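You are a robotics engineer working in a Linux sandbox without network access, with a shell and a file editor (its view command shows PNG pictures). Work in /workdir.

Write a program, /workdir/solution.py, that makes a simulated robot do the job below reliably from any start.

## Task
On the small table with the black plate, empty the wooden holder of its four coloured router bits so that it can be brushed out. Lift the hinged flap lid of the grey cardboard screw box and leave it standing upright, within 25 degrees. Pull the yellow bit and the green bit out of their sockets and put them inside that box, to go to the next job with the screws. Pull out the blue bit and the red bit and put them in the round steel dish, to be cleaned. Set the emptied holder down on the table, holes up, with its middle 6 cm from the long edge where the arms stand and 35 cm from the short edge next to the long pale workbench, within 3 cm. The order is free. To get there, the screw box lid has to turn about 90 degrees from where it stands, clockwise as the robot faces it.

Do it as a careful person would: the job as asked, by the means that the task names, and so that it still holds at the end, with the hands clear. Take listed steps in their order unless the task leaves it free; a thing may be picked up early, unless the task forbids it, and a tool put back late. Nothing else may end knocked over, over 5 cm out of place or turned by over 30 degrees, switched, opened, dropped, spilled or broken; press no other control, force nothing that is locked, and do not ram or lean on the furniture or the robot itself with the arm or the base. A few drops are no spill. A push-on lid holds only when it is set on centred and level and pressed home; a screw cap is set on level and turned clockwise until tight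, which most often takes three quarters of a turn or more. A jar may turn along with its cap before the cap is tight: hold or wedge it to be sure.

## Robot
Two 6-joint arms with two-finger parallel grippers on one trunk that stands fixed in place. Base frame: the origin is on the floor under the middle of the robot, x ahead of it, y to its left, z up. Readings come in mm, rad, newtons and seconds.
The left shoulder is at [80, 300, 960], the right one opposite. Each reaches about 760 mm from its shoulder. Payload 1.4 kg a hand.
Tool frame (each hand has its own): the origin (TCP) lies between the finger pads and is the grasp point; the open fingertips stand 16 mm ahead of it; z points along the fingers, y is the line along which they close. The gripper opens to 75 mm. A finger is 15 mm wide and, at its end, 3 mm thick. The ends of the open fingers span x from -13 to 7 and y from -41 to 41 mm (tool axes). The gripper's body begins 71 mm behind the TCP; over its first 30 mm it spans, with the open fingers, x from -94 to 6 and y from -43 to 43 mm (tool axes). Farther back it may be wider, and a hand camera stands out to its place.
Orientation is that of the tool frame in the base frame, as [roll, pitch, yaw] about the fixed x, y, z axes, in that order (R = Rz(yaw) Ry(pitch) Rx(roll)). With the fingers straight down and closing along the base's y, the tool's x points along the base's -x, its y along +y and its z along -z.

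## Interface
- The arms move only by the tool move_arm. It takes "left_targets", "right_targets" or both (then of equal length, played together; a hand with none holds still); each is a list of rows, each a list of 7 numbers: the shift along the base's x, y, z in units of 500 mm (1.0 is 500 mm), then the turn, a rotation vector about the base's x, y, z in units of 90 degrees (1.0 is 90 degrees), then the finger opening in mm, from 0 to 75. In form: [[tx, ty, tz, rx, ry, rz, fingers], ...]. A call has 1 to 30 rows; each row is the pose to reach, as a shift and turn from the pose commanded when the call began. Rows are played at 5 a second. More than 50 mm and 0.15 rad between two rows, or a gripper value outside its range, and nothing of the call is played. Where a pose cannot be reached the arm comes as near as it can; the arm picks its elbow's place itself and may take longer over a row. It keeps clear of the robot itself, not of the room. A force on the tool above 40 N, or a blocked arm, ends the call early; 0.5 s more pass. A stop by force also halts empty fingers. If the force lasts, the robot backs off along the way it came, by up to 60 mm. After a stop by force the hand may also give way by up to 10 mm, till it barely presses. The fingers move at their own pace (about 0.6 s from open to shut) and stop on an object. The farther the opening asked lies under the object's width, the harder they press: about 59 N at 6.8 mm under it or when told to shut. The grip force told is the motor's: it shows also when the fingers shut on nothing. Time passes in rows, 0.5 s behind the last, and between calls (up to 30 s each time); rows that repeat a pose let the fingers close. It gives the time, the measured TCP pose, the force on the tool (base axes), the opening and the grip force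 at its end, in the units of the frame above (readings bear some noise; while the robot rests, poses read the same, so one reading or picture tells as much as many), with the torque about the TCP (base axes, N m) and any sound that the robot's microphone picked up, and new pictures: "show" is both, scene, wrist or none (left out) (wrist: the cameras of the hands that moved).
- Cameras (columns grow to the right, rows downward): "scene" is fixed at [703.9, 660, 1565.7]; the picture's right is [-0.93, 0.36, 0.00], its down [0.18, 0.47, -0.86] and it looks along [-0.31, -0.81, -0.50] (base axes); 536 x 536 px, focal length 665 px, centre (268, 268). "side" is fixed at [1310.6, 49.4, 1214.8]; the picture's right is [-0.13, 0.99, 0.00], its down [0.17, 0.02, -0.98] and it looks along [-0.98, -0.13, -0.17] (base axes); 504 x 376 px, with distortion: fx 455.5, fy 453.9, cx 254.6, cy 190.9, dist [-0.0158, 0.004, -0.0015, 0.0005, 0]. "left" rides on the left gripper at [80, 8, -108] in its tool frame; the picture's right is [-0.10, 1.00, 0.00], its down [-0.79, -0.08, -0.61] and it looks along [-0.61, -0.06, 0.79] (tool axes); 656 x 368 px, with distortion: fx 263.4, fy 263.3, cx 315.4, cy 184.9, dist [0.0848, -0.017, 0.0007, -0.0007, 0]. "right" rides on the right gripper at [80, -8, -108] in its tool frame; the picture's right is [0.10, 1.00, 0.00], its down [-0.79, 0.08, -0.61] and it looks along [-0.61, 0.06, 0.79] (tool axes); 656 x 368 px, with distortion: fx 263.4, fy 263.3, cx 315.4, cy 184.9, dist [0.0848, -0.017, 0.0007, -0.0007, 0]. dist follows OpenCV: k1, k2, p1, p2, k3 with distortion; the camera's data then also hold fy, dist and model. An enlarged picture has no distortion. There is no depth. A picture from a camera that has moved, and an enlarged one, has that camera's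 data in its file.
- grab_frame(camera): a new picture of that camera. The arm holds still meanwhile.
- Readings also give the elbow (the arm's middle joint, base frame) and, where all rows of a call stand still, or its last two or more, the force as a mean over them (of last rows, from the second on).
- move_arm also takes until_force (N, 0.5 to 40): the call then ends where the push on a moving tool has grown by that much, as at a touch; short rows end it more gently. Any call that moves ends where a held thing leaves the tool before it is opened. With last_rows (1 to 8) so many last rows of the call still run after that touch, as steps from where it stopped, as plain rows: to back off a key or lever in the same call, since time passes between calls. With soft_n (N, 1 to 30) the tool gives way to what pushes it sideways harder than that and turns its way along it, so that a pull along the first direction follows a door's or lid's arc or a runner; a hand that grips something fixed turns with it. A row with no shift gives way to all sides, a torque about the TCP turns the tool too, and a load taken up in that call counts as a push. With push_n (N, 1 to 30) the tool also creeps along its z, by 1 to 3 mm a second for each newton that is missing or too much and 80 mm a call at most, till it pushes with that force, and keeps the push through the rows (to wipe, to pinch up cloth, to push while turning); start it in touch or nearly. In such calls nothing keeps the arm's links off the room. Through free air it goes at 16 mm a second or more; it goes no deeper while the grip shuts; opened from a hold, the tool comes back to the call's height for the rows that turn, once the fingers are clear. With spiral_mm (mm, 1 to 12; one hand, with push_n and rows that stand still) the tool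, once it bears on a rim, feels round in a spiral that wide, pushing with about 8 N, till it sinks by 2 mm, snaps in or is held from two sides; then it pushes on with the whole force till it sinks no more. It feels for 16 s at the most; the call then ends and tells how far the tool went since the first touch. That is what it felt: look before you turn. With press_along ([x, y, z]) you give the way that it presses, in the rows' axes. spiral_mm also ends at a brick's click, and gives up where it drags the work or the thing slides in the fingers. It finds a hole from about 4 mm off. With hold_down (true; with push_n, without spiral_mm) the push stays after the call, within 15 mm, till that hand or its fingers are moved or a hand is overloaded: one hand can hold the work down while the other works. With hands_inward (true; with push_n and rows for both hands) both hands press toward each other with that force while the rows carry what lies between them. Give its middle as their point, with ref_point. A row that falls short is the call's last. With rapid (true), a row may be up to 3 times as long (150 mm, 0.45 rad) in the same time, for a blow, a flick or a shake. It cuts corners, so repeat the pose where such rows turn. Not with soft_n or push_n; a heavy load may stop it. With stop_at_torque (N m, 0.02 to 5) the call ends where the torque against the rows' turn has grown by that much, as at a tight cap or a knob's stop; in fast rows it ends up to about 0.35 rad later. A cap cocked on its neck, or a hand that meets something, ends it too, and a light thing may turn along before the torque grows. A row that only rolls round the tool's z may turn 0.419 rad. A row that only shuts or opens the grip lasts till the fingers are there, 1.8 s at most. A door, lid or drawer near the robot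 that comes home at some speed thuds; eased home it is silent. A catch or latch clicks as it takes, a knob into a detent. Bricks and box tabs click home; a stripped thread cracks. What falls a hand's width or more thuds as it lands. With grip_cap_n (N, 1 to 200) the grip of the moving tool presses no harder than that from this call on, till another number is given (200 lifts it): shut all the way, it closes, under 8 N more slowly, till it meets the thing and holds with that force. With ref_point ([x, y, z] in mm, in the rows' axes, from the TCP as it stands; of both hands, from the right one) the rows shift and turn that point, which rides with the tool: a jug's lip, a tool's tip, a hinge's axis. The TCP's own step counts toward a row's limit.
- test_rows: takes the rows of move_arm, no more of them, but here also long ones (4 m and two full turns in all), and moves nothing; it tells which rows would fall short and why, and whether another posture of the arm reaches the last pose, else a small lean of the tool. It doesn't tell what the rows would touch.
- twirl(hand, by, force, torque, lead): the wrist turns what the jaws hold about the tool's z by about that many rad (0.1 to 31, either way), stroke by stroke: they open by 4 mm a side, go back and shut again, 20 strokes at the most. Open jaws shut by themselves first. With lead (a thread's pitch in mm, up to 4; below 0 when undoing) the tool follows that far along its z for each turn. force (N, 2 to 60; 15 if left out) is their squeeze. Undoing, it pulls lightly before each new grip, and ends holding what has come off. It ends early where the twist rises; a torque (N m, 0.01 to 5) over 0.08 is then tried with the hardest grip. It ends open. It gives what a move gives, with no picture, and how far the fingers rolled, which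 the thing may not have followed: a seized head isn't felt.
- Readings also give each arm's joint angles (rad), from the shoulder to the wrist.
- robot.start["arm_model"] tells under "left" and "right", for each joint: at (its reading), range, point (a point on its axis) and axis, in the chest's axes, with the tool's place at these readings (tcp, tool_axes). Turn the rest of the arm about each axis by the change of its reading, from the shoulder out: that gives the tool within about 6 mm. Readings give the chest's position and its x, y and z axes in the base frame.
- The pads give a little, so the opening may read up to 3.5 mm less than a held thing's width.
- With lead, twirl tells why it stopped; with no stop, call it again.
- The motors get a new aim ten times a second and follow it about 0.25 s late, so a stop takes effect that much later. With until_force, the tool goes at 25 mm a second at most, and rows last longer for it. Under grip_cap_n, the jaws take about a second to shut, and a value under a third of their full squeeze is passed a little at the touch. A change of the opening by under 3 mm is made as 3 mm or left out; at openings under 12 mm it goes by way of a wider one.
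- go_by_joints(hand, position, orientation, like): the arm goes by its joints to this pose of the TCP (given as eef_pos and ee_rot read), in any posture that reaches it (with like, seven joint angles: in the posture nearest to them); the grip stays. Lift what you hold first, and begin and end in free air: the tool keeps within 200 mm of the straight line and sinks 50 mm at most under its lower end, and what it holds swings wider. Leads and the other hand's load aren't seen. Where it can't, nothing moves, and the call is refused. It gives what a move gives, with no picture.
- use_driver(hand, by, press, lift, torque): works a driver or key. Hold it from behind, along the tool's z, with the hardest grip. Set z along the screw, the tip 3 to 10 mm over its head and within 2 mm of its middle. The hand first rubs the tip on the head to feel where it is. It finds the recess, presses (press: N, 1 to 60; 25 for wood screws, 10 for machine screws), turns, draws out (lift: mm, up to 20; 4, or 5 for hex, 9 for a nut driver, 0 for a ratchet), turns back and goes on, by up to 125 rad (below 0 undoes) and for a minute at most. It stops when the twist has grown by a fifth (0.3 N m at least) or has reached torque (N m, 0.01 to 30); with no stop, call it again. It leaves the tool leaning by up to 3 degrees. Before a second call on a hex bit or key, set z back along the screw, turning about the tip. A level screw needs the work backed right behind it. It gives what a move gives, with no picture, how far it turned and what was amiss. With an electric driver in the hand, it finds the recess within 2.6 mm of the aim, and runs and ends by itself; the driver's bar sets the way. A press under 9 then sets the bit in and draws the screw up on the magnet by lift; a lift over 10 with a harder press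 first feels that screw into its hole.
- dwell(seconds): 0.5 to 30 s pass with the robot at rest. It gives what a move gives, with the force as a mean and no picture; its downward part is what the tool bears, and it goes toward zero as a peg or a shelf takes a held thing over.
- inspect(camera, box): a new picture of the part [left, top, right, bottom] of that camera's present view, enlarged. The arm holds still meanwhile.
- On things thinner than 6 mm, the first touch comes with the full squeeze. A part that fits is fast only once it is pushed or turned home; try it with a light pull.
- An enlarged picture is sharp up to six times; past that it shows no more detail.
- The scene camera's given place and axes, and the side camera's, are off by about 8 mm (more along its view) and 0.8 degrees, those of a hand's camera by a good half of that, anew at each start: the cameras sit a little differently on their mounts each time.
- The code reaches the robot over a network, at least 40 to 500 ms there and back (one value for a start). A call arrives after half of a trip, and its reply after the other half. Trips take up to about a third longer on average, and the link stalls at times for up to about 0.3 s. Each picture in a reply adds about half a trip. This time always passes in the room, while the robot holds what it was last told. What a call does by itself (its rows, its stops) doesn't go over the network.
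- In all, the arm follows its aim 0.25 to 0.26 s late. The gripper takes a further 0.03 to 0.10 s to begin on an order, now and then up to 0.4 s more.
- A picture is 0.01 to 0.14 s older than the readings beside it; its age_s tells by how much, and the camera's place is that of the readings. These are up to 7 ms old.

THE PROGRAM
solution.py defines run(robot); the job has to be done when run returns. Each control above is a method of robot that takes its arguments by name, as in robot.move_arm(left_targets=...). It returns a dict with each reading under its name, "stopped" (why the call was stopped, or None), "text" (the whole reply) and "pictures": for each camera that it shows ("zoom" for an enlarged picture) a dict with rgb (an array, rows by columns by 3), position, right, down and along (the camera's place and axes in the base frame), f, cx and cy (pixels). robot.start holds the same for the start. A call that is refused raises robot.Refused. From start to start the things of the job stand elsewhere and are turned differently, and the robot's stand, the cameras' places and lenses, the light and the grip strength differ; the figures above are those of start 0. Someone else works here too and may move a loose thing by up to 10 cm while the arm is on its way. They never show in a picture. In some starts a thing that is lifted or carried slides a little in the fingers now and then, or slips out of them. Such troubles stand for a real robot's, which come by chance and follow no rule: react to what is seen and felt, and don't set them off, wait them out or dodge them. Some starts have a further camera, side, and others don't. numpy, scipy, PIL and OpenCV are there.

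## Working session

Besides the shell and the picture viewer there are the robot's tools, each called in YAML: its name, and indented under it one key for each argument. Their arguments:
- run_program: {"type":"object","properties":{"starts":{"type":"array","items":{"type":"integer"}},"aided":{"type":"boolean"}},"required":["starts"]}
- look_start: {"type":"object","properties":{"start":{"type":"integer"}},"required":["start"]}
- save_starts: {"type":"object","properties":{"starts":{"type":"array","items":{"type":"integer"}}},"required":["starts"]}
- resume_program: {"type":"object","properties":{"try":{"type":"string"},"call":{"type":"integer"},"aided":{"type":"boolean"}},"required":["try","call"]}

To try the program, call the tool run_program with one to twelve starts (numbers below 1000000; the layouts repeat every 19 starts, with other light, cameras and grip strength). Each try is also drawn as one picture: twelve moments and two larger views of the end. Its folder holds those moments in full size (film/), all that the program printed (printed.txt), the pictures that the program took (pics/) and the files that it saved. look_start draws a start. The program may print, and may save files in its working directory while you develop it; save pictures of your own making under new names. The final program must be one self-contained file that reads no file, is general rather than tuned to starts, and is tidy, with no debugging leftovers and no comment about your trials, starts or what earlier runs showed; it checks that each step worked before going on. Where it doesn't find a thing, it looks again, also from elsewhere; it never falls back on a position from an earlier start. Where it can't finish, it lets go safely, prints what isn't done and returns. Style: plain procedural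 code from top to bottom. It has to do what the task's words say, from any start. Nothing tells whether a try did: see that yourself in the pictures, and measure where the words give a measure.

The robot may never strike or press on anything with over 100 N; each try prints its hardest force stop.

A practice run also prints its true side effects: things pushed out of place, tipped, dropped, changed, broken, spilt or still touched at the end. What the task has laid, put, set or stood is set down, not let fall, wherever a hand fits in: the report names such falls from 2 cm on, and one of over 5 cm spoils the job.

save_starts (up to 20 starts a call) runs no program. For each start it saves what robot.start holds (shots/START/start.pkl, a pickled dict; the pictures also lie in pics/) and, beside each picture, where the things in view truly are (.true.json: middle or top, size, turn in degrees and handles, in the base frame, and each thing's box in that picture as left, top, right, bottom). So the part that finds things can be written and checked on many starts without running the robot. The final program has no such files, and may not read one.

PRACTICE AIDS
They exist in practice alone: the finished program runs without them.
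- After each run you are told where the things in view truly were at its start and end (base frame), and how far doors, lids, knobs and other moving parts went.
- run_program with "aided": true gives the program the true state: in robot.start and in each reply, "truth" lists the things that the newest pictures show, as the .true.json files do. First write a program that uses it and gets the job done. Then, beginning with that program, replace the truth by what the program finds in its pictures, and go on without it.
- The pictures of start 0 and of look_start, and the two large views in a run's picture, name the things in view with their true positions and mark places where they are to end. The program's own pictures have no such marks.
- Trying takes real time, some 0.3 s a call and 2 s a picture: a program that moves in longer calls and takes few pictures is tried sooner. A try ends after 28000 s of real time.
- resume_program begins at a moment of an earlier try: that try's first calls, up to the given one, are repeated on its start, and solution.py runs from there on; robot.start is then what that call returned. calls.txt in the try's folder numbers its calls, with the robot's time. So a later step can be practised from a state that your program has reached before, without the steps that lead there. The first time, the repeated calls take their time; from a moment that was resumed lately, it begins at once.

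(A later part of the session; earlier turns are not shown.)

```bash
cd /workdir; cat > summ.py <<'E'
import json,pickle,glob
for s in range(19):
    T={}
    for f in glob.glob(f'shots/{s}/pics/*.true.json'):
        for t in json.load(open(f))['things']: T[t['name']]=t
    st=pickle.load(open(f'shots/{s}/start.pkl','rb'))
    g=lambda n,k='centre':[int(x) for x in T[n][k]] if n in T else None
    print(s,len(st['pictures']),'edge',g('router table front edge','top'),'hold',g('router bit holder'),T['router bit holder']['yaw'],'box',g('screw box'),T['screw box']['yaw'],'dish',g('steel parts dish'),'R',st['right_eef_pos'],'L',st['left_eef_pos'])
E
python3 summ.py
```

```text
0 4 edge [400, 0, 880] hold [489, -205, 895] -90.0 box [598, -305, 912] -177.0 dish [625, -65, 901] R [307.5, -298.3, 883.3] L [306.4, 300.6, 884.6]
1 4 edge [400, 0, 880] hold [489, -205, 895] -90.0 box [736, -241, 912] -171.0 dish [565, 20, 901] R [306.5, -298.1, 884.2] L [304.8, 301.8, 885.4]
2 4 edge [400, 100, 880] hold [489, -105, 895] -90.0 box [640, -202, 912] -120.0 dish [628, 36, 901] R [398.2, -299.4, 885.7] L [305.5, 302.4, 886.3]
3 4 edge [400, 100, 880] hold [489, -105, 895] -90.0 box [628, -195, 912] 64.0 dish [564, 124, 901] R [399.0, -300.4, 885.8] L [306.1, 300.1, 886.2]
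4 4 edge [400, 100, 880] hold [489, -105, 895] -90.0 box [680, -136, 912] -71.0 dish [650, 3, 901] R [398.3, -300.5, 885.3] L [303.9, 299.7, 888.2]
5 4 edge [400, 100, 880] hold [489, -105, 895] -90.0 box [628, -185, 912] -76.0 dish [626, 74, 901] R [398.7, -299.6, 885.7] L [304.1, 301.5, 887.0]
6 4 edge [400, 100, 880] hold [489, -105, 895] -90.0 box [633, -175, 912] -90.0 dish [565, 87, 901] R [397.6, -301.0, 885.3] L [305.9, 299.9, 885.8]
7 4 edge [400, 100, 880] hold [489, -105, 895] -90.0 box [605, -143, 912] 15.0 dish [603, 74, 901] R [398.5, -301.2, 885.9] L [304.7, 301.1, 885.8]
8 4 edge [400, 100, 880] hold [489, -105, 895] -90.0 box [739, -189, 912] -135.0 dish [639, 76, 901] R [398.3, -302.9, 885.9] L [302.1, 301.9, 889.6]
9 4 edge [450, 0, 880] hold [539, -205, 895] -90.0 box [741, -276, 912] -112.0 dish [615, -37, 901] R [307.0, -298.0, 884.3] L [301.6, 300.3, 888.2]
10 4 edge [400, 0, 880] hold [489, -205, 895] -90.0 box [683, -245, 912] -145.0 dish [650, -21, 901] R [308.3, -300.3, 884.9] L [306.5, 299.7, 885.9]
11 4 edge [400, 100, 880] hold [489, -105, 895] -90.0 box [617, -137, 912] 5.0 dish [636, 59, 901] R [398.3, -300.1, 885.9] L [305.7, 299.2, 886.4]
12 4 edge [400, 100, 880] hold [489, -105, 895] -90.0 box [645, -195, 912] -57.0 dish [629, 37, 901] R [398.8, -302.9, 885.8] L [307.5, 299.8, 886.6]
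13 4 edge [400, 100, 880] hold [489, -105, 895] -90.0 box [614, -191, 912] -174.0 dish [570, 125, 901] R [397.0, -302.9, 885.9] L [302.2, 300.2, 887.4]
14 4 edge [400, 100, 880] hold [489, -105, 895] -90.0 box [653, -137, 912] 179.0 dish [560, 135, 901] R [398.9, -300.7, 886.2] L [306.9, 299.7, 884.5]
15 4 edge [400, 100, 880] hold [489, -105, 895] -90.0 box [683, -185, 912] 52.0 dish [604, 24, 901] R [399.2, -302.5, 886.0] L [303.1, 302.3, 888.8]
16 4 edge [400, 100, 880] hold [489, -105, 895] -90.0 box [662, -189, 912] -142.0 dish [594, 126, 901] R [399.4, -299.5, 885.6] L [305.5, 301.9, 886.6]
17 4 edge [400, 100, 880] hold [489, -105, 895] -90.0 box [603, -207, 912] -72.0 dish [670, 1, 901] R [398.3, -300.2, 885.7] L [306.5, 299.9, 886.1]
18 4 edge [400, 100, 880] hold [489, -105, 895] -90.0 box [681, -136, 912] -116.0 dish [665, 65, 901] R [398.8, -300.5, 885.6] L [307.8, 300.3, 886.6]
```

View /workdir/pics/scenes0.png

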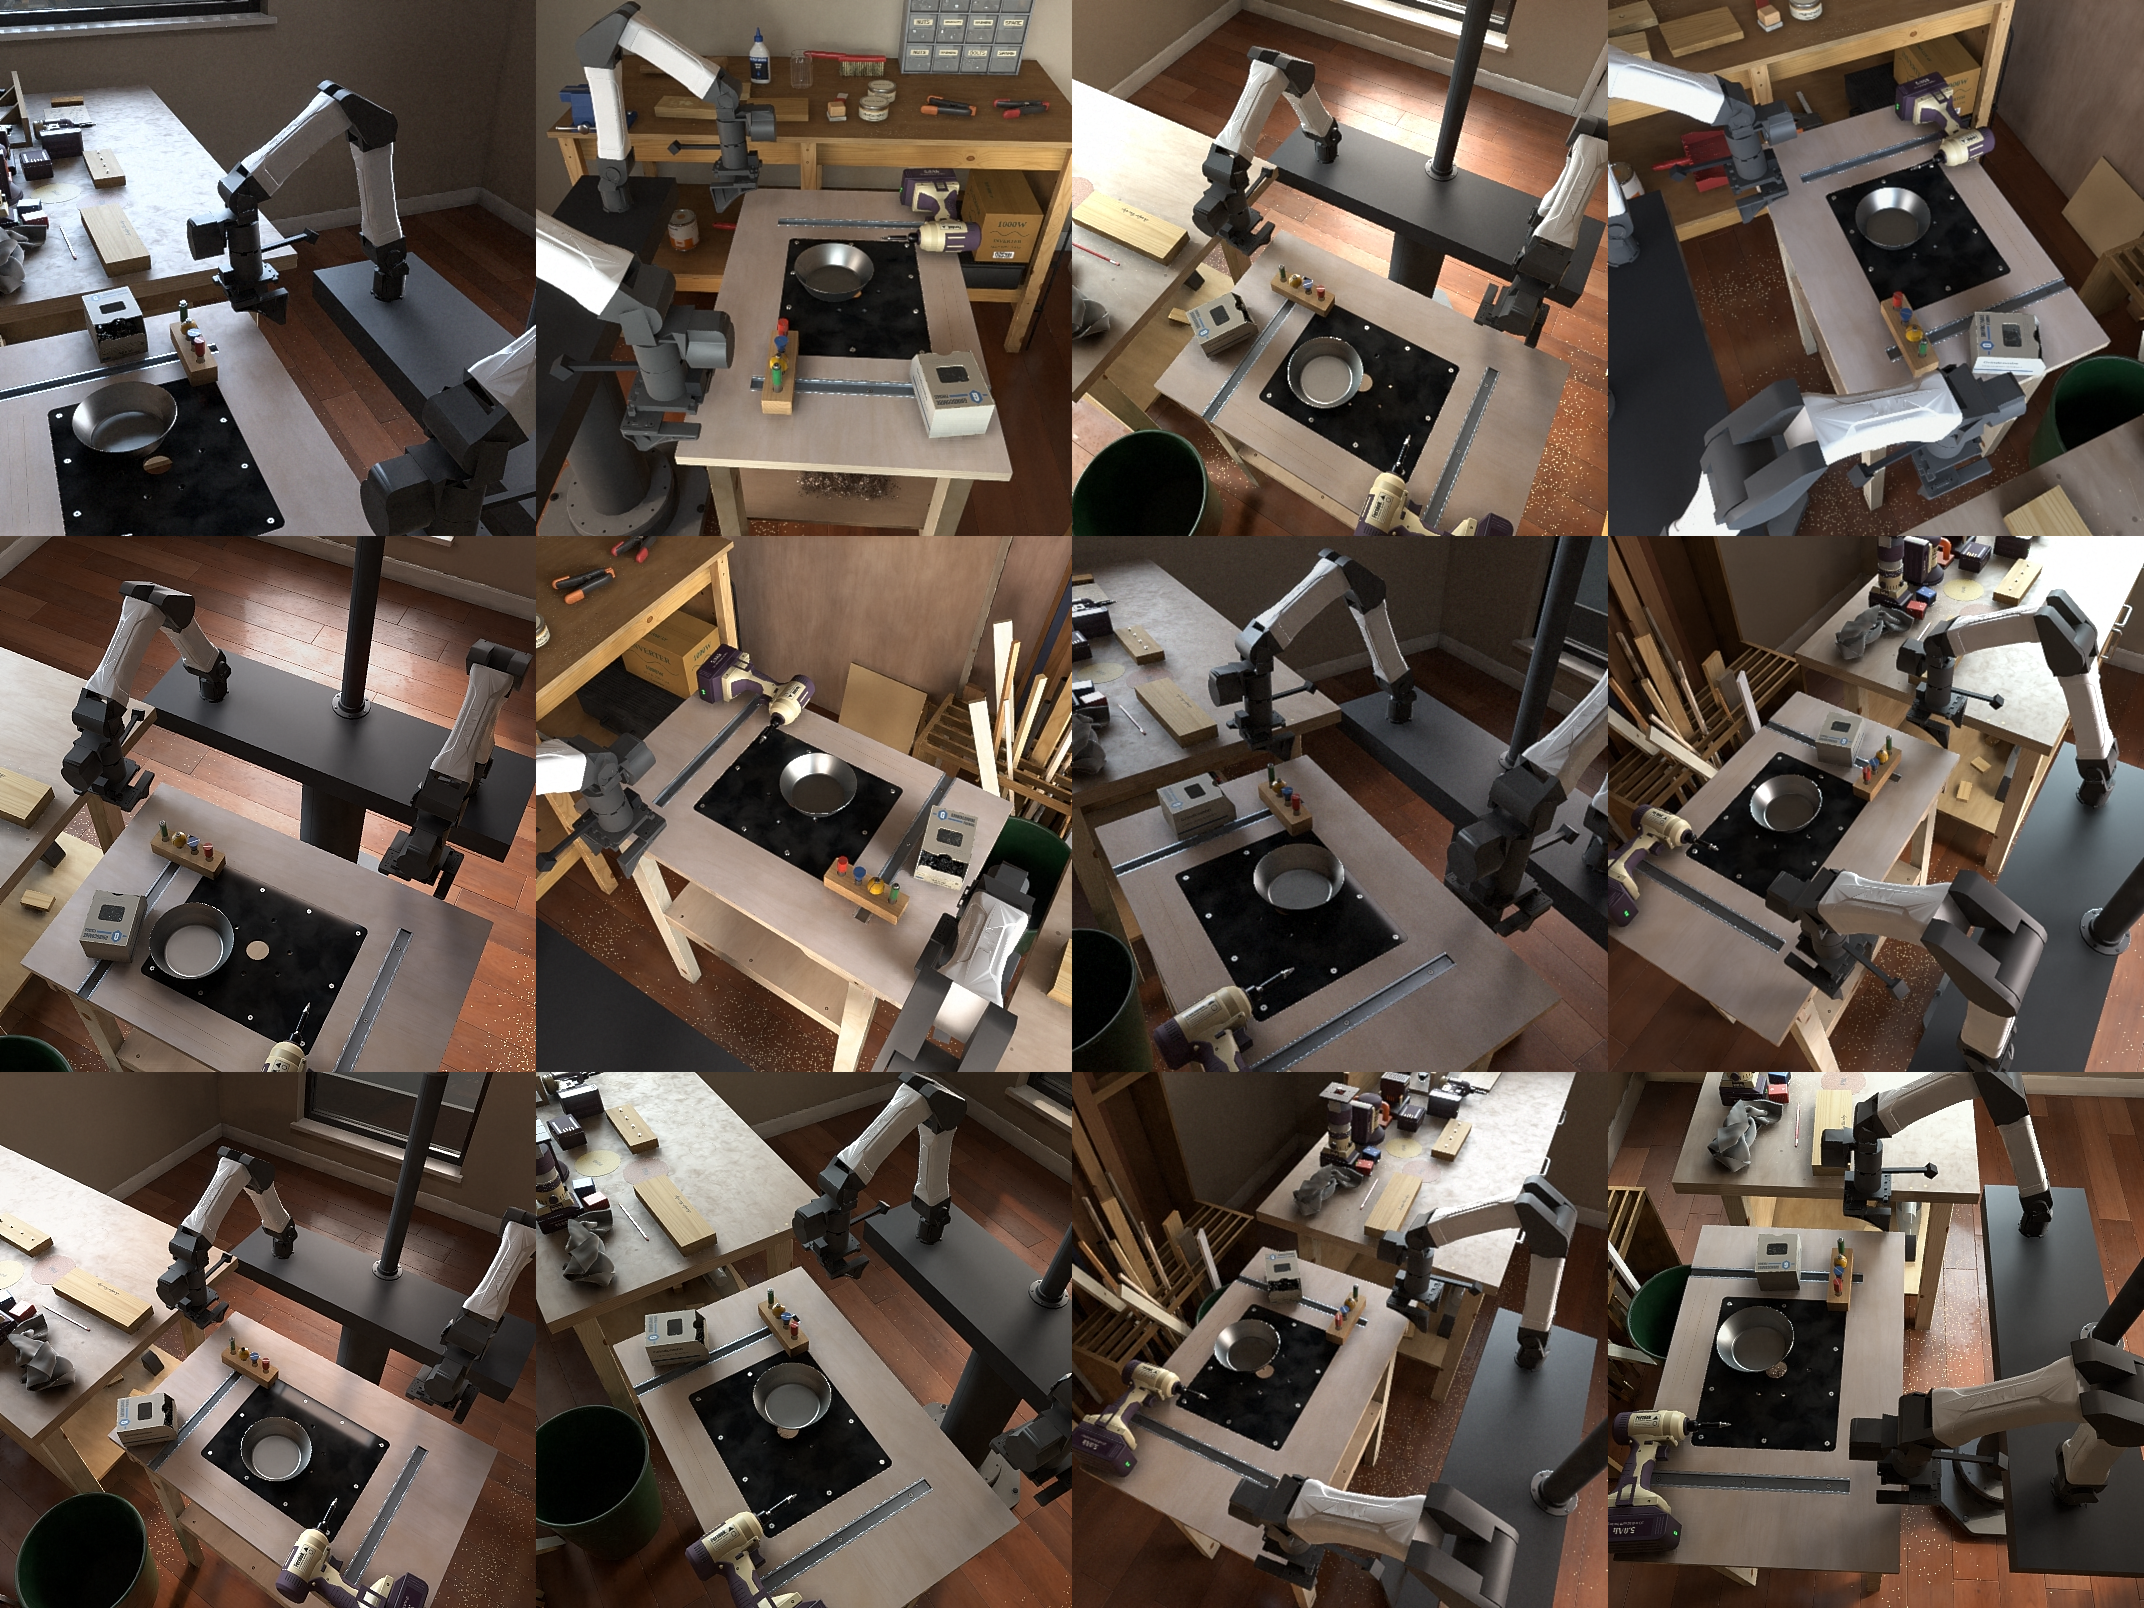

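View /workdir/pics/scenes1.png

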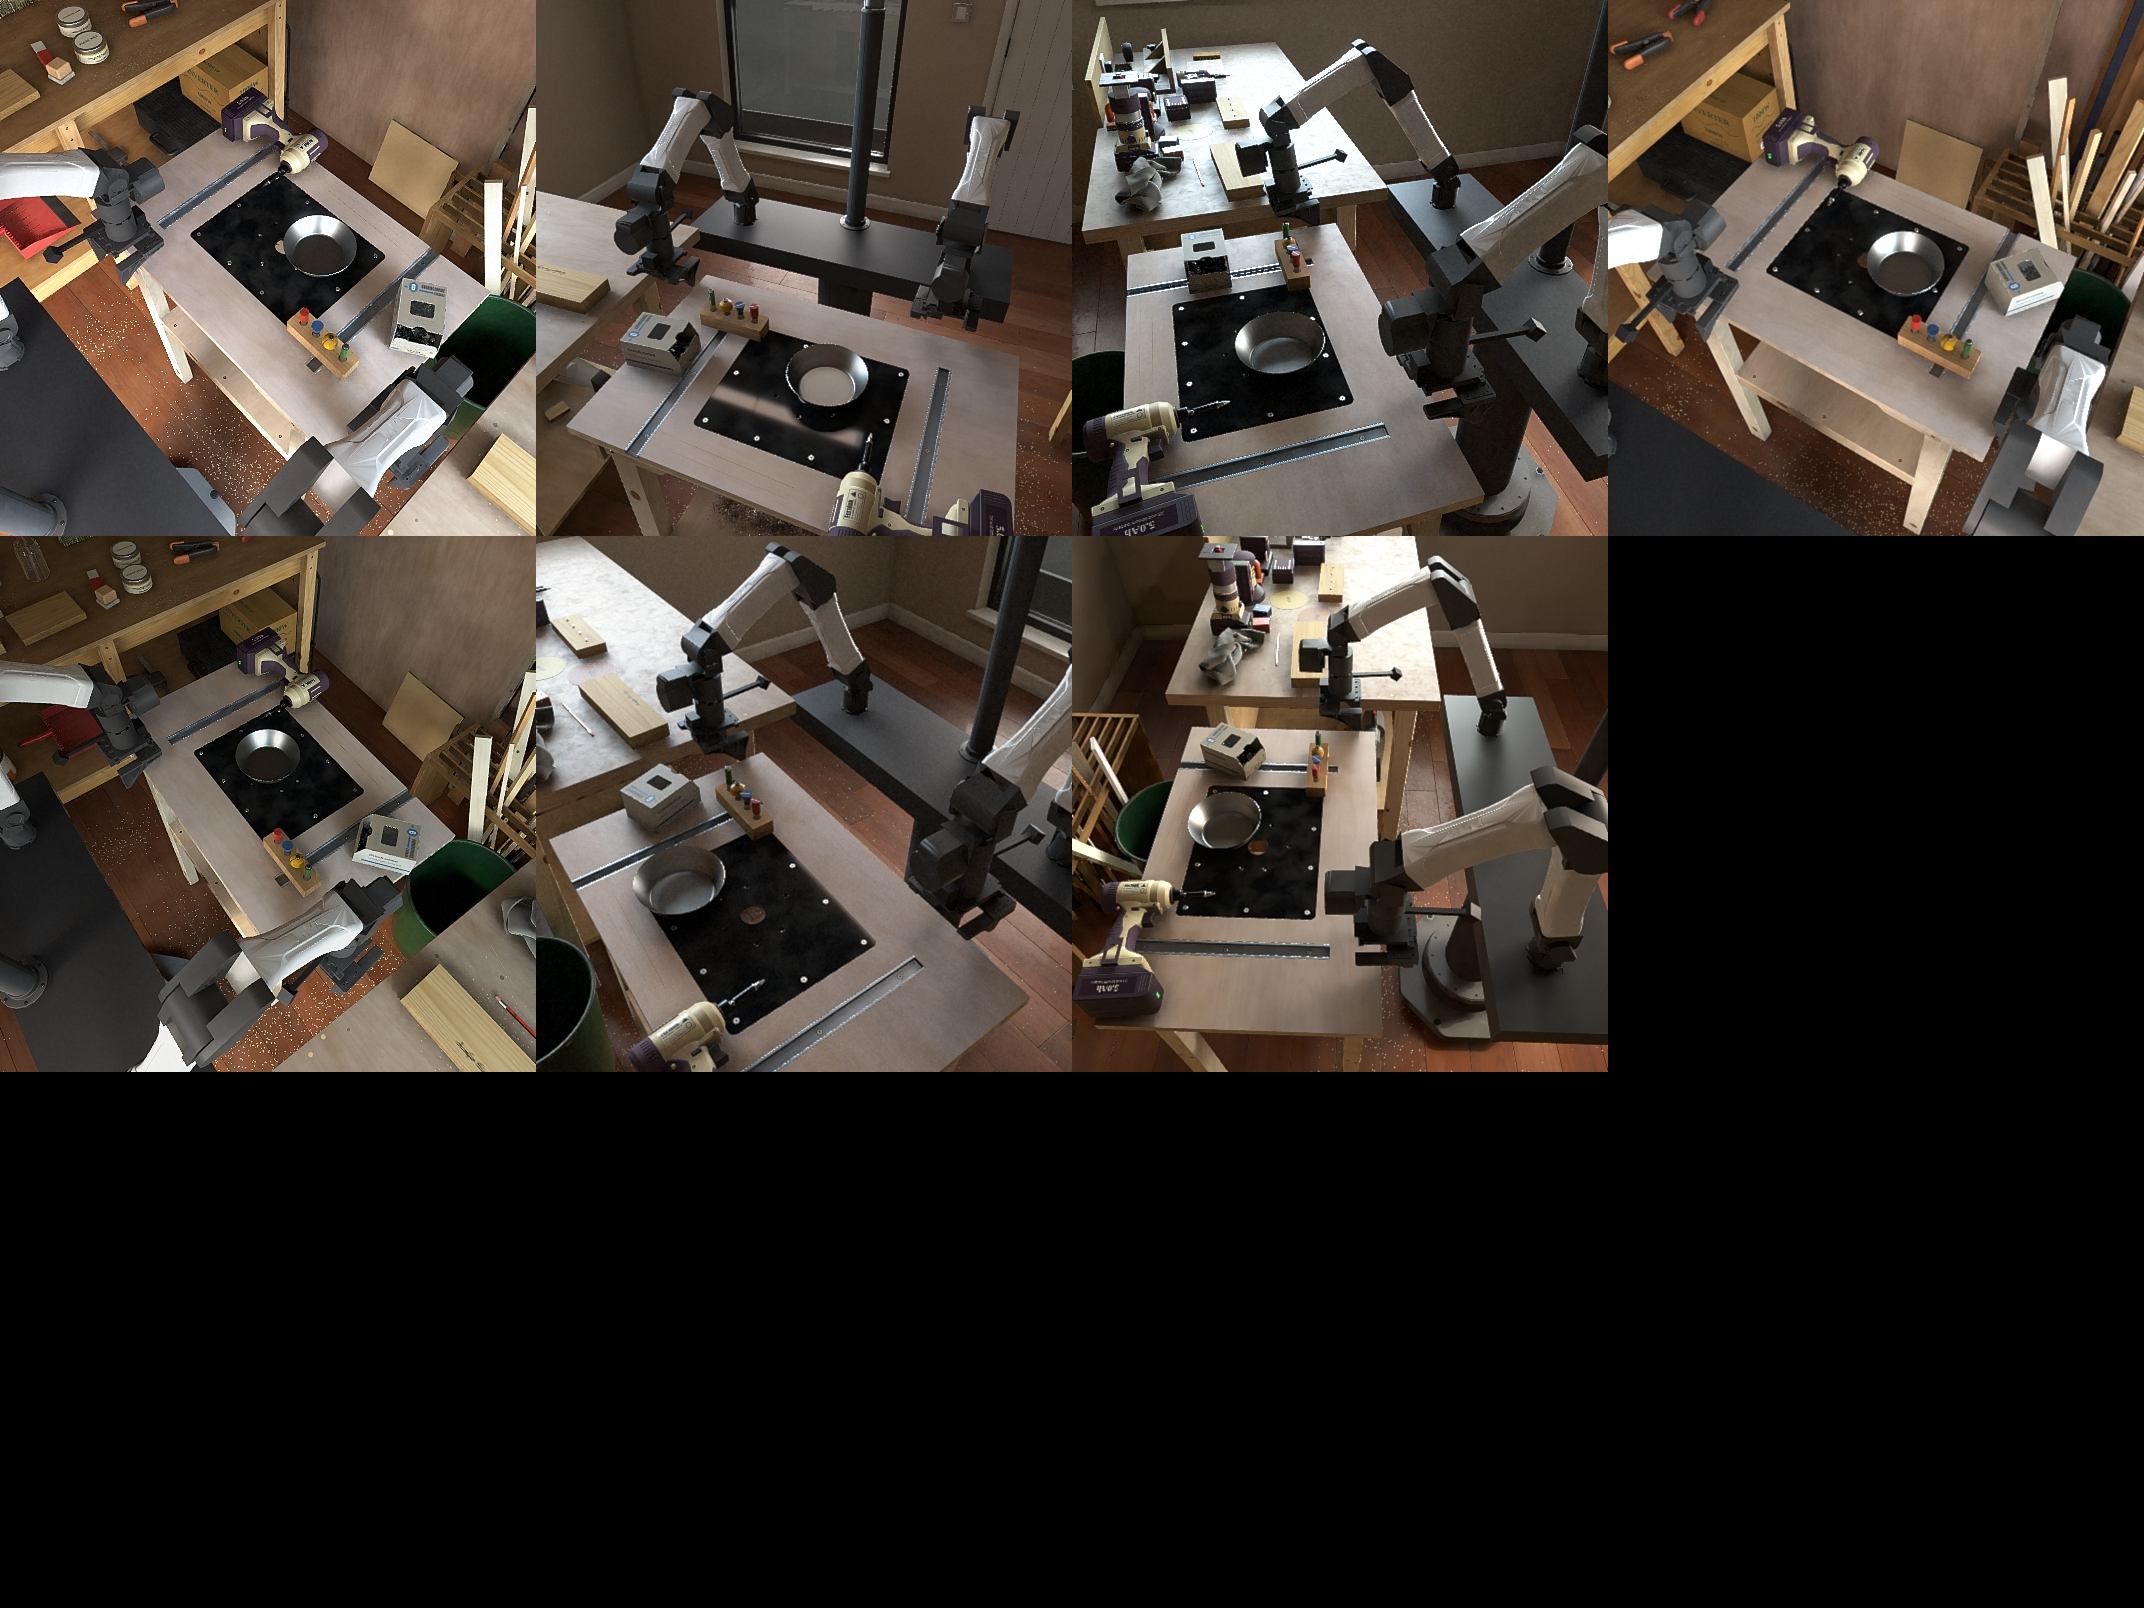

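```bash
cd /workdir; cat > solution.py <<'E'
import numpy as np, pickle
from scipy.spatial.transform import Rotation as Rot

def proj(p, X):
    d = np.asarray(X,float)-p['position']
    z = d@p['along']
    return np.array([p['cx']+p['f']*(d@p['right'])/z, p['cy']+p['f']*(d@p['down'])/z]), z

def run(robot):
    s = robot.start
    T = {t['name']:t for t in s['truth']} if isinstance(s['truth'],list) else s['truth']
    print(type(s['truth']), list(T))
    for cam in ('scene','side'):
        p = s['pictures'][cam]
        for n in ('screw box','router bit holder','steel parts dish'):
            uv,z = proj(p,T[n]['centre'])
            r = 90*p['f']/z
            try:
                o = robot.inspect(camera=cam, box=[int(uv[0]-r),int(uv[1]-r),int(uv[0]+r),int(uv[1]+r)])
                q=o['pictures']['zoom']
                print(cam,n,q['rgb'].shape,{k:v for k,v in q.items() if k!='rgb'})
            except robot.Refused as e:
                print('ref',e)
    print(o['text'])
    cur = np.array(s['right_eef_pos']); R = Rot.from_euler('xyz',s['right_ee_rot'])
    def go(p,Rn,g=75,show='wrist'):
        nonlocal cur,R
        d=np.array(p,float)-cur; w=(Rn*R.inv()).as_rotvec()
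        n=int(max(np.linalg.norm(d)/40,np.linalg.norm(w)/0.12))+1
        rows=[list(d*k/n/500)+list(w*k/n/(np.pi/2))+[g] for k in range(1,n+1)]
        rows+=[rows[-1]]*2
        o=robot.move_arm(right_targets=rows,show=show)
        cur=np.array(p,float);R=Rn
        print(p,'->',o['text'])
        return o
    D=Rot.from_euler('xyz',[np.pi,0,np.pi])
    go(cur+[0,0,150],D,show='none')
    b=np.array(T['screw box']['centre'])
    h=np.array(T['router bit holder']['centre'])
    o=go([h[0],h[1],1050],D)
    o=go([h[0],h[1],990],D,show='both')
    o=go([h[0],h[1],990],D,g=30,show='both')
    o=go([h[0],h[1],990],D,g=0,show='both')
    o=go([b[0],b[1],1050],D)
    o=go([b[0],b[1],990],D)
    robot.inspect(camera='right',box=[160,0,480,200])
    o=go([b[0],b[1],1080],Rot.from_euler('y',0.5)*D)
    o=go([b[0],b[1],1080],Rot.from_euler('y',-0.5)*D,show='both')
E
```

```text
(no output)
```

run_program:
  starts: [2]
  aided: true

```text
start 2: the program ran to its end; ended at 17 s after 16 calls; force stops 0; side effects: none; picture: runs/002_start2/film.png
truly, at the start (base frame, mm): screw box lid middle [647.0, -206.0, 945.0], turned to -0.0 degrees (shut 0.0, open 150.0); cove router bit middle [489.0, -121.0, 914.0], turned -50.0 degrees; screw box middle [640.0, -202.0, 912.0], turned -120.0 degrees; flush trim router bit middle [489.0, -153.0, 922.0], turned -30.0 degrees; dovetail router bit middle [489.0, -89.0, 915.0], turned -70.0 degrees; steel parts dish middle [628.0, 36.0, 901.0], turned 2.0 degrees; straight router bit middle [489.0, -57.0, 918.0], turned -90.0 degrees; router bit holder middle [489.0, -105.0, 895.0], turned -90.0 degrees; router table front edge top [400.0, 100.0, 880.0], turned -90.0 degrees; front left corner plate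 screw middle [488.0, 245.0, 873.0], slid to -0.0 (shut 0.0, open 8.0); thick pine board middle [540.0, -560.0, 897.0], turned -87.0 degrees; front right middle plate screw middle [487.0, 53.0, 873.0], slid to -0.0 (shut 0.0, open 8.0); pencil middle [635.0, -600.0, 884.0], turned -86.0 degrees; cream driver bit middle [707.0, 233.0, 909.0], turned to -0.0 degrees (shut 0.0, open 360.0); back left corner plate screw middle [711.0, 244.0, 876.0], slid to 3.0 (shut 0.0, open 8.0); grey rag middle [767.0, -517.0, 908.0], its own corners [[732.0, -454.0, 885.0], [831.0, -526.0, 887.0], [672.0, -630.0, 915.0], [804.0, -493.0, 944.0]], 20% lying open
truly, at the end (base frame, mm): screw box lid middle [647.0, -206.0, 945.0], turned to -0.0 degrees (shut 0.0, open 150.0); cove router bit middle [489.0, -121.0, 914.0], turned -50.0 degrees; screw box middle [640.0, -202.0, 912.0], turned -120.0 degrees; flush trim router bit middle [489.0, -153.0, 922.0], turned -30.0 degrees; dovetail router bit middle [489.0, -89.0, 915.0], turned -70.0 degrees; steel parts dish middle [628.0, 36.0, 901.0], turned 2.0 degrees; straight router bit middle [489.0, -57.0, 918.0], turned -90.0 degrees; router bit holder middle [489.0, -105.0, 895.0], turned -90.0 degrees; router table front edge top [400.0, 100.0, 880.0], turned -90.0 degrees; front left corner plate screw middle [488.0, 245.0, 873.0], slid to -0.0 (shut 0.0, open 8.0); thick pine board middle [540.0, -560.0, 897.0], turned -87.0 degrees; front right middle plate screw middle [487.0, 53.0, 873.0], slid to -0.0 (shut 0.0, open 8.0); pencil middle [635.0, -600.0, 884.0], turned -86.0 degrees; grey rag middle [767.0, -517.0, 908.0], its own corners [[732.0, -454.0, 885.0], [831.0, -526.0, 887.0], [672.0, -630.0, 915.0], [804.0, -493.0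, 944.0]], 20% lying open; cream driver bit middle [707.0, 233.0, 909.0], turned to -0.0 degrees (shut 0.0, open 360.0); back left corner plate screw middle [711.0, 244.0, 876.0], slid to 3.0 (shut 0.0, open 8.0)
truly, parts that move: screw box lid turns from 0 (shut) to 150 (open) degrees: -0 at the start, -0 to -0 on the way, -0 at the end; front left corner plate screw slides from 0 (shut) to 8 (open) mm: -0 at the start, -0 to -0 on the way, -0 at the end; front right middle plate screw slides from 0 (shut) to 8 (open) mm: -0 at the start, -0 to -0 on the way, -0 at the end; cream driver bit turns from 0 (shut) to 360 (open) degrees: -0 at the start, -0 to -0 on the way, -0 at the end; back left corner plate screw slides from 0 (shut) to 8 (open) mm: 3 at the start, 3 to 3 on the way, 3 at the end; right side plate screw slides from 0 (shut) to 8 (open) mm: -0 at the start, -0 to -0 on the way, -0 at the end
0
left_gripper_force: 0.1
left_joint angles: [-0.005, 0.136, 0.0, 2.061, 0.942, 1.578, -0.003]
left_elbow: [116.0, 299.9, 1222.1]
right_eef_pos: [459.7, -325.8, 909.0]
right_ee_rot: [-3.136, 0.005, -3.138]
right_contact_force: [5.0, 0.5, 1.1]
right_mean force: [5.88, 0.26, 0.93]
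right_ft_torque: [-0.02, 0.01, -0.05]
right_finger_gap: 75.0
right_gripper_force: 0.1
right_joint angles: [-0.056, 0.705, 0.0, 1.152, 1.279, 1.574, -0.059]
right_elbow: [251.0, -310.9, 1161.1]
right joints allow a turn about the tool's z of: [2.094, -2.094]
chest position: [-0.1, -0.1, 959.8]
chest axes: [[1.0, 0.0, 0.0], [0.0, 1.0, 0.0], [0.0, 0.0, 1.0]]
[np.float64(640.0), np.float64(-202.0), 1080] -> t: 13.4
left_eef_pos: [305.4, 302.5, 886.3]
left_ee_rot: [3.135, 0.002, -3.14]
left_contact_force: [-0.6, -0.1, 0.6]
left_ft_torque: [0.0, -0.04, 0.01]
left_finger_gap: 75.0
left_gripper_force: 0.0
left_joint angles: [-0.005, 0.136, 0.0, 2.061, 0.942, 1.578, -0.003]
left_elbow: [116.0, 299.9, 1222.1]
right_eef_pos: [456.6, -325.6, 933.5]
right_ee_rot: [-3.14, -0.088, -3.138]
right_contact_force: [-6.8, 0.7, -2.0]
right_ft_torque: [0.07, 0.0, -0.03]
right_finger_gap: 75.0
right_gripper_force: 0.1
right_joint angles: [-0.056, 0.81, 0.0, 0.894, 1.525, 1.578, -0.059]
right_elbow: [271.1, -312.1, 1142.0]
right hand out of reach, approached as far as the arm can: row 2 (row 2: joint 4 at its end (1 is at the shoulder); short by 16.0 mm and 0.087 rad)
right joints allow a turn about the tool's z of: [2.094, -1.92]
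chest position: [-0.1, -0.1, 959.8]
chest axes: [[1.0, 0.0, 0.0], [0.0, 1.0, 0.0], [0.0, 0.0, 1.0]]
[np.float64(640.0), np.float64(-202.0), 1080] -> t: 16.4
left_eef_pos: [305.4, 302.5, 886.3]
left_ee_rot: [3.135, 0.002, 3.141]
left_contact_force: [0.4, 0.6, 0.4]
left_mean force: [-0.11, -0.16, 0.08]
left_ft_torque: [0.0, -0.03, 0.0]
left_finger_gap: 75.0
left_gripper_force: 0.0
left_joint angles: [-0.005, 0.136, 0.0, 2.061, 0.942, 1.578, -0.003]
left_elbow: [116.0, 299.9, 1222.1]
right_eef_pos: [458.7, -325.3, 928.0]
right_ee_rot: [-3.133, 0.892, -3.134]
right_contact_force: [3.5, 1.9, 0.2]
right_mean force: [4.17, 0.5, -0.24]
right_ft_torque: [-0.04, 0.05, -0.04]
right_finger_gap: 75.0
right_gripper_force: 0.1
right_joint angles: [-0.082, -0.023, 0.0, 2.288, -0.012, 1.51, -0.056]
right_elbow: [73.9, -301.1, 1224.0]
right joints allow a turn about the tool's z of: [2.094, -2.094]
chest position: [-0.1, -0.1, 959.8]
chest axes: [[1.0, 0.0, 0.0], [0.0, 1.0, 0.0], [0.0, 0.0, 1.0]]
```

```bash
cd /workdir/runs/002_start2; ls . pics film; cat calls.txt; grep -v left_ printed.txt | cut -c1-250 | head -120
```

```text
.:
calls.txt
film
film.png
pics
printed.txt
solution.py

film:
00_0s.png
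01_0s.png
02_6s.png
03_6s.png
04_7s.png
05_7s.png
06_9s.png
07_9s.png
08_16s.png
09_16s.png
10_17s.png
11_17s.png

pics:
000_left.json
000_left.png
000_right.json
000_right.png
000_scene.json
000_scene.png
000_side.json
000_side.png
001_zoom.json
001_zoom.png
002_zoom.json
002_zoom.png
003_zoom.json
003_zoom.png
004_zoom.json
004_zoom.png
005_zoom.json
005_zoom.png
006_zoom.json
006_zoom.png
008_right.json
008_right.png
009_right.json
009_right.png
009_scene.json
009_scene.png
010_right.json
010_right.png
010_scene.json
010_scene.png
011_right.json
011_right.png
011_scene.json
011_scene.png
012_right.json
012_right.png
013_right.json
013_right.png
014_zoom.json
014_zoom.png
015_right.json
015_right.png
016_right.json
016_right.png
016_scene.json
016_scene.png
1 0.1 s inspect
2 0.4 s inspect
3 0.7 s inspect
4 0.9 s inspect
5 1.2 s inspect
6 1.5 s inspect
7 3.0 s move_arm
8 4.0 s move_arm
9 5.5 s move_arm
10 7.4 s move_arm
11 9.1 s move_arm
12 10.4 s move_arm
13 12.0 s move_arm
14 12.2 s inspect
15 13.4 s move_arm
16 16.4 s move_arm
<class 'list'> ['screw box lid', 'cove router bit', 'screw box', 'flush trim router bit', 'dovetail router bit', 'steel parts dish', 'straight router bit', 'router bit holder', 'router table front edge', 'front left corner plate screw', 'thick pine b
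scene screw box (536, 536, 3) {'position': array([ 921.7,  243.4, 1810.9]), 'right': array([-0.4912,  0.8711,  0.    ]), 'down': array([ 0.7191,  0.4055, -0.5642]), 'along': array([-0.4915, -0.2771, -0.8256]), 'f': 2988.0, 'cx': 1011.1, 'cy': -97.5, 
scene router bit holder (536, 536, 3) {'position': array([ 921.7,  243.4, 1810.9]), 'right': array([-0.4912,  0.8711,  0.    ]), 'down': array([ 0.7191,  0.4055, -0.5642]), 'along': array([-0.4915, -0.2771, -0.8256]), 'f': 3168.0, 'cx': 542.5, 'cy': 
scene steel parts dish (536, 536, 3) {'position': array([ 921.7,  243.4, 1810.9]), 'right': array([-0.4912,  0.8711,  0.    ]), 'down': array([ 0.7191,  0.4055, -0.5642]), 'along': array([-0.4915, -0.2771, -0.8256]), 'f': 2827.4, 'cx': 380.4, 'cy': -
side screw box (376, 504, 3) {'position': array([1085.8,  629.3, 1323.3]), 'right': array([-0.6733,  0.7393,  0.    ]), 'down': array([ 0.2266,  0.2064, -0.9519]), 'along': array([-0.7038, -0.6409, -0.3065]), 'f': 2035.5, 'cx': 914.9, 'cy': -60.9, 'a
side router bit holder (376, 504, 3) {'position': array([1085.8,  629.3, 1323.3]), 'right': array([-0.6733,  0.7393,  0.    ]), 'down': array([ 0.2266,  0.2064, -0.9519]), 'along': array([-0.7038, -0.6409, -0.3065]), 'f': 2119.9, 'cx': 547.7, 'cy': -
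side steel parts dish (376, 504, 3) {'position': array([1085.8,  629.3, 1323.3]), 'right': array([-0.6733,  0.7393,  0.    ]), 'down': array([ 0.2266,  0.2064, -0.9519]), 'along': array([-0.7038, -0.6409, -0.3065]), 'f': 1717.3, 'cx': 523.1, 'cy': -1
3.88 times; it has an f, cx and cy of its own
[ 398.2 -299.4 1035.7] -> t: 3.0
right_eef_pos: [396.4, -299.5, 1008.0]
right_ee_rot: [-3.138, -0.002, -3.134]
right_contact_force: [-2.6, 0.7, -2.7]
right_ft_torque: [0.0, -0.05, 0.02]
right_finger_gap: 75.0
right_gripper_force: 0.1
right_joint angles: [0.003, 0.445, 0.0, 1.168, 1.531, 1.574, -0.003]
right_elbow: [193.9, -298.9, 1198.0]
right hand out of reach, approached as far as the arm can: row 4 (row 4: joint 4 at its end (1 is at the shoulder); short by 26.0 mm and 0.0 rad)
right joints allow a turn about the tool's z of: [2.094, -2.094]
chest position: [-0.1, -0.1, 959.8]
chest axes: [[1.0, 0.0, 0.0], [0.0, 1.0, 0.0], [0.0, 0.0, 1.0]]
[np.float64(489.0), np.float64(-105.0), 1050] -> t: 4.0
right_eef_pos: [400.6, -291.6, 1011.5]
right_ee_rot: [-3.138, 0.016, 3.14]
right_contact_force: [-2.1, -0.4, -1.2]
right_ft_torque: [0.0, -0.01, 0.05]
right_finger_gap: 75.0
right_gripper_force: 0.0
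right_joint angles: [0.023, 0.45, 0.0, 1.143, 1.532, 1.574, 0.024]
right_elbow: [194.9, -296.9, 1197.9]
right hand out of reach, approached as far as the arm can: row 1 (row 1: joint 4 at its end (1 is at the shoulder); short by 25.0 mm and 0.0 rad)
right joints allow a turn about the tool's z of: [2.094, -2.094]
chest position: [-0.1, -0.1, 959.8]
chest axes: [[1.0, 0.0, 0.0], [0.0, 1.0, 0.0], [0.0, 0.0, 1.0]]
[np.float64(489.0), np.float64(-105.0), 990] -> t: 5.5
right_eef_pos: [403.0, -291.3, 949.4]
right_ee_rot: [-3.138, 0.003, -3.141]
right_contact_force: [5.0, 0.2, 1.4]
right_mean force: [4.15, -0.5, 1.04]
right_ft_torque: [-0.03, 0.03, 0.01]
right_finger_gap: 75.0
right_gripper_force: 0.0
right_joint angles: [0.024, 0.447, 0.0, 1.396, 1.295, 1.574, 0.024]
right_elbow: [194.0, -297.1, 1198.1]
right joints allow a turn about the tool's z of: [2.094, -2.094]
chest position: [-0.1, -0.1, 959.8]
chest axes: [[1.0, 0.0, 0.0], [0.0, 1.0, 0.0], [0.0, 0.0, 1.0]]
[np.float64(489.0), np.float64(-105.0), 990] -> t: 7.4
right_eef_pos: [401.9, -291.1, 948.0]
right_ee_rot: [-3.138, 0.002, -3.141]
right_contact_force: [4.1, -0.2, 0.6]
right_mean force: [3.75, -0.27, 0.7]
right_ft_torque: [0.0, 0.02, 0.04]
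right_finger_gap: 29.6
right_gripper_force: 0.1
right_joint angles: [0.024, 0.445, 0.0, 1.405, 1.29, 1.574, 0.024]
right_elbow: [194.0, -297.1, 1198.1]
right joints allow a turn about the tool's z of: [2.094, -2.094]
chest position: [-0.1, -0.1, 959.8]
chest axes: [[1.0, 0.0, 0.0], [0.0, 1.0, 0.0], [0.0, 0.0, 1.0]]
[np.float64(489.0), np.float64(-105.0), 990] -> t: 9.1
right_eef_pos: [401.8, -291.0, 948.0]
right_ee_rot: [-3.138, 0.002, -3.141]
right_contact_force: [1.1, -0.5, 0.1]
right_mean force: [1.44, -0.44, -0.39]
right_ft_torque: [-0.02, 0.03, 0.01]
right_finger_gap: 0.0
right_gripper_force: 40.1
right_joint angles: [0.024, 0.445, 0.0, 1.405, 1.29, 1.574, 0.024]
right_elbow: [194.0, -297.1, 1198.1]
right joints allow a turn about the tool's z of: [2.094, -2.094]
chest position: [-0.1, -0.1, 959.8]
chest axes: [[1.0, 0.0, 0.0], [0.0, 1.0, 0.0], [0.0, 0.0, 1.0]]
[np.float64(640.0), np.float64(-202.0), 1050] -> t: 10.4
right_eef_pos: [458.2, -325.2, 973.2]
right_ee_rot: [-3.136, 0.017, -3.14]
right_contact_force: [-10.3, 0.5, -3.9]
right_ft_torque: [-0.05, -0.05, -0.07]
right_finger_gap: 75.0
right_gripper_force: 0.0
right_joint angles: [-0.056, 0.71, 0.0, 0.885, 1.527, 1.574, -0.058]
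right_elbow: [252.1, -311.1, 1159.9]
right hand out of reach, approached as far as the arm can: row 2 (row 2: joint 4 at its end (1 is at the shoulder); short by 6.0 mm and 0.0 rad)
right joints allow a turn about the tool's z of: [2.094, -2.094]
chest position: [-0.1, -0.1, 959.8]
chest axes: [[1.0, 0.0, 0.0], [0.0, 1.0, 0.0], [0.0, 0.0, 1.0]]
[np.float64(640.0), np.float64(-202.0), 990] -> t: 12.0
right_eef_pos: [459.7, -325.8, 909.0]
right_ee_rot: [-3.136, 0.005, -3.138]
right_contact_force: [5.0, 0.5, 1.1]
right_mean force: [5.88, 0.26, 0.93]
right_ft_torque: [-0.02, 0.01, -0.05]
right_finger_gap: 75.0
right_gripper_force: 0.1
right_joint angles: [-0.056, 0.705, 0.0, 1.152, 1.279, 1.574, -0.059]
right_elbow: [251.0, -310.9, 1161.1]
right joints allow a turn about the tool's z of: [2.094, -2.094]
chest position: [-0.1, -0.1, 959.8]
chest axes: [[1.0, 0.0, 0.0], [0.0, 1.0, 0.0], [0.0, 0.0, 1.0]]
[np.float64(640.0), np.float64(-202.0), 1080] -> t: 13.4
right_eef_pos: [456.6, -325.6, 933.5]
right_ee_rot: [-3.14, -0.088, -3.138]
right_contact_force: [-6.8, 0.7, -2.0]
right_ft_torque: [0.07, 0.0, -0.03]
right_finger_gap: 75.0
right_gripper_force: 0.1
right_joint angles: [-0.056, 0.81, 0.0, 0.894, 1.525, 1.578, -0.059]
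right_elbow: [271.1, -312.1, 1142.0]
right hand out of reach, approached as far as the arm can: row 2 (row 2: joint 4 at its end (1 is at the shoulder); short by 16.0 mm and 0.087 rad)
right joints allow a turn about the tool's z of: [2.094, -1.92]
chest position: [-0.1, -0.1, 959.8]
chest axes: [[1.0, 0.0, 0.0], [0.0, 1.0, 0.0], [0.0, 0.0, 1.0]]
[np.float64(640.0), np.float64(-202.0), 1080] -> t: 16.4
right_eef_pos: [458.7, -325.3, 928.0]
right_ee_rot: [-3.133, 0.892, -3.134]
right_contact_force: [3.5, 1.9, 0.2]
right_mean force: [4.17, 0.5, -0.24]
right_ft_torque: [-0.04, 0.05, -0.04]
right_finger_gap: 75.0
right_gripper_force: 0.1
```

```bash
cd /workdir; cat > mont.py <<'E'
import sys
from PIL import Image
def mont(files,out,cols=3,scale=1.0):
    ims=[Image.open(f).convert('RGB') if isinstance(f,str) else Image.fromarray(f) for f in files]
    ims=[i.resize((int(i.width*scale),int(i.height*scale)),Image.LANCZOS) for i in ims]
    w=max(i.width for i in ims);h=max(i.height for i in ims)
    W=Image.new('RGB',(w*min(cols,len(ims)),h*((len(ims)+cols-1)//cols)))
    for k,i in enumerate(ims): W.paste(i,((k%cols)*w,(k//cols)*h))
    W.save(out)
if __name__=='__main__':
    mont(sys.argv[4:],sys.argv[1],int(sys.argv[2]),float(sys.argv[3]))
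E
python3 mont.py pics/a.png 3 1 runs/002_start2/pics/00[1-6]_zoom.png; python3 mont.py pics/b.png 3 1 runs/002_start2/pics/0{08,09,10,11,12,13,15,16}_right.png runs/002_start2/pics/014_zoom.png
```

```text
(no output)
```

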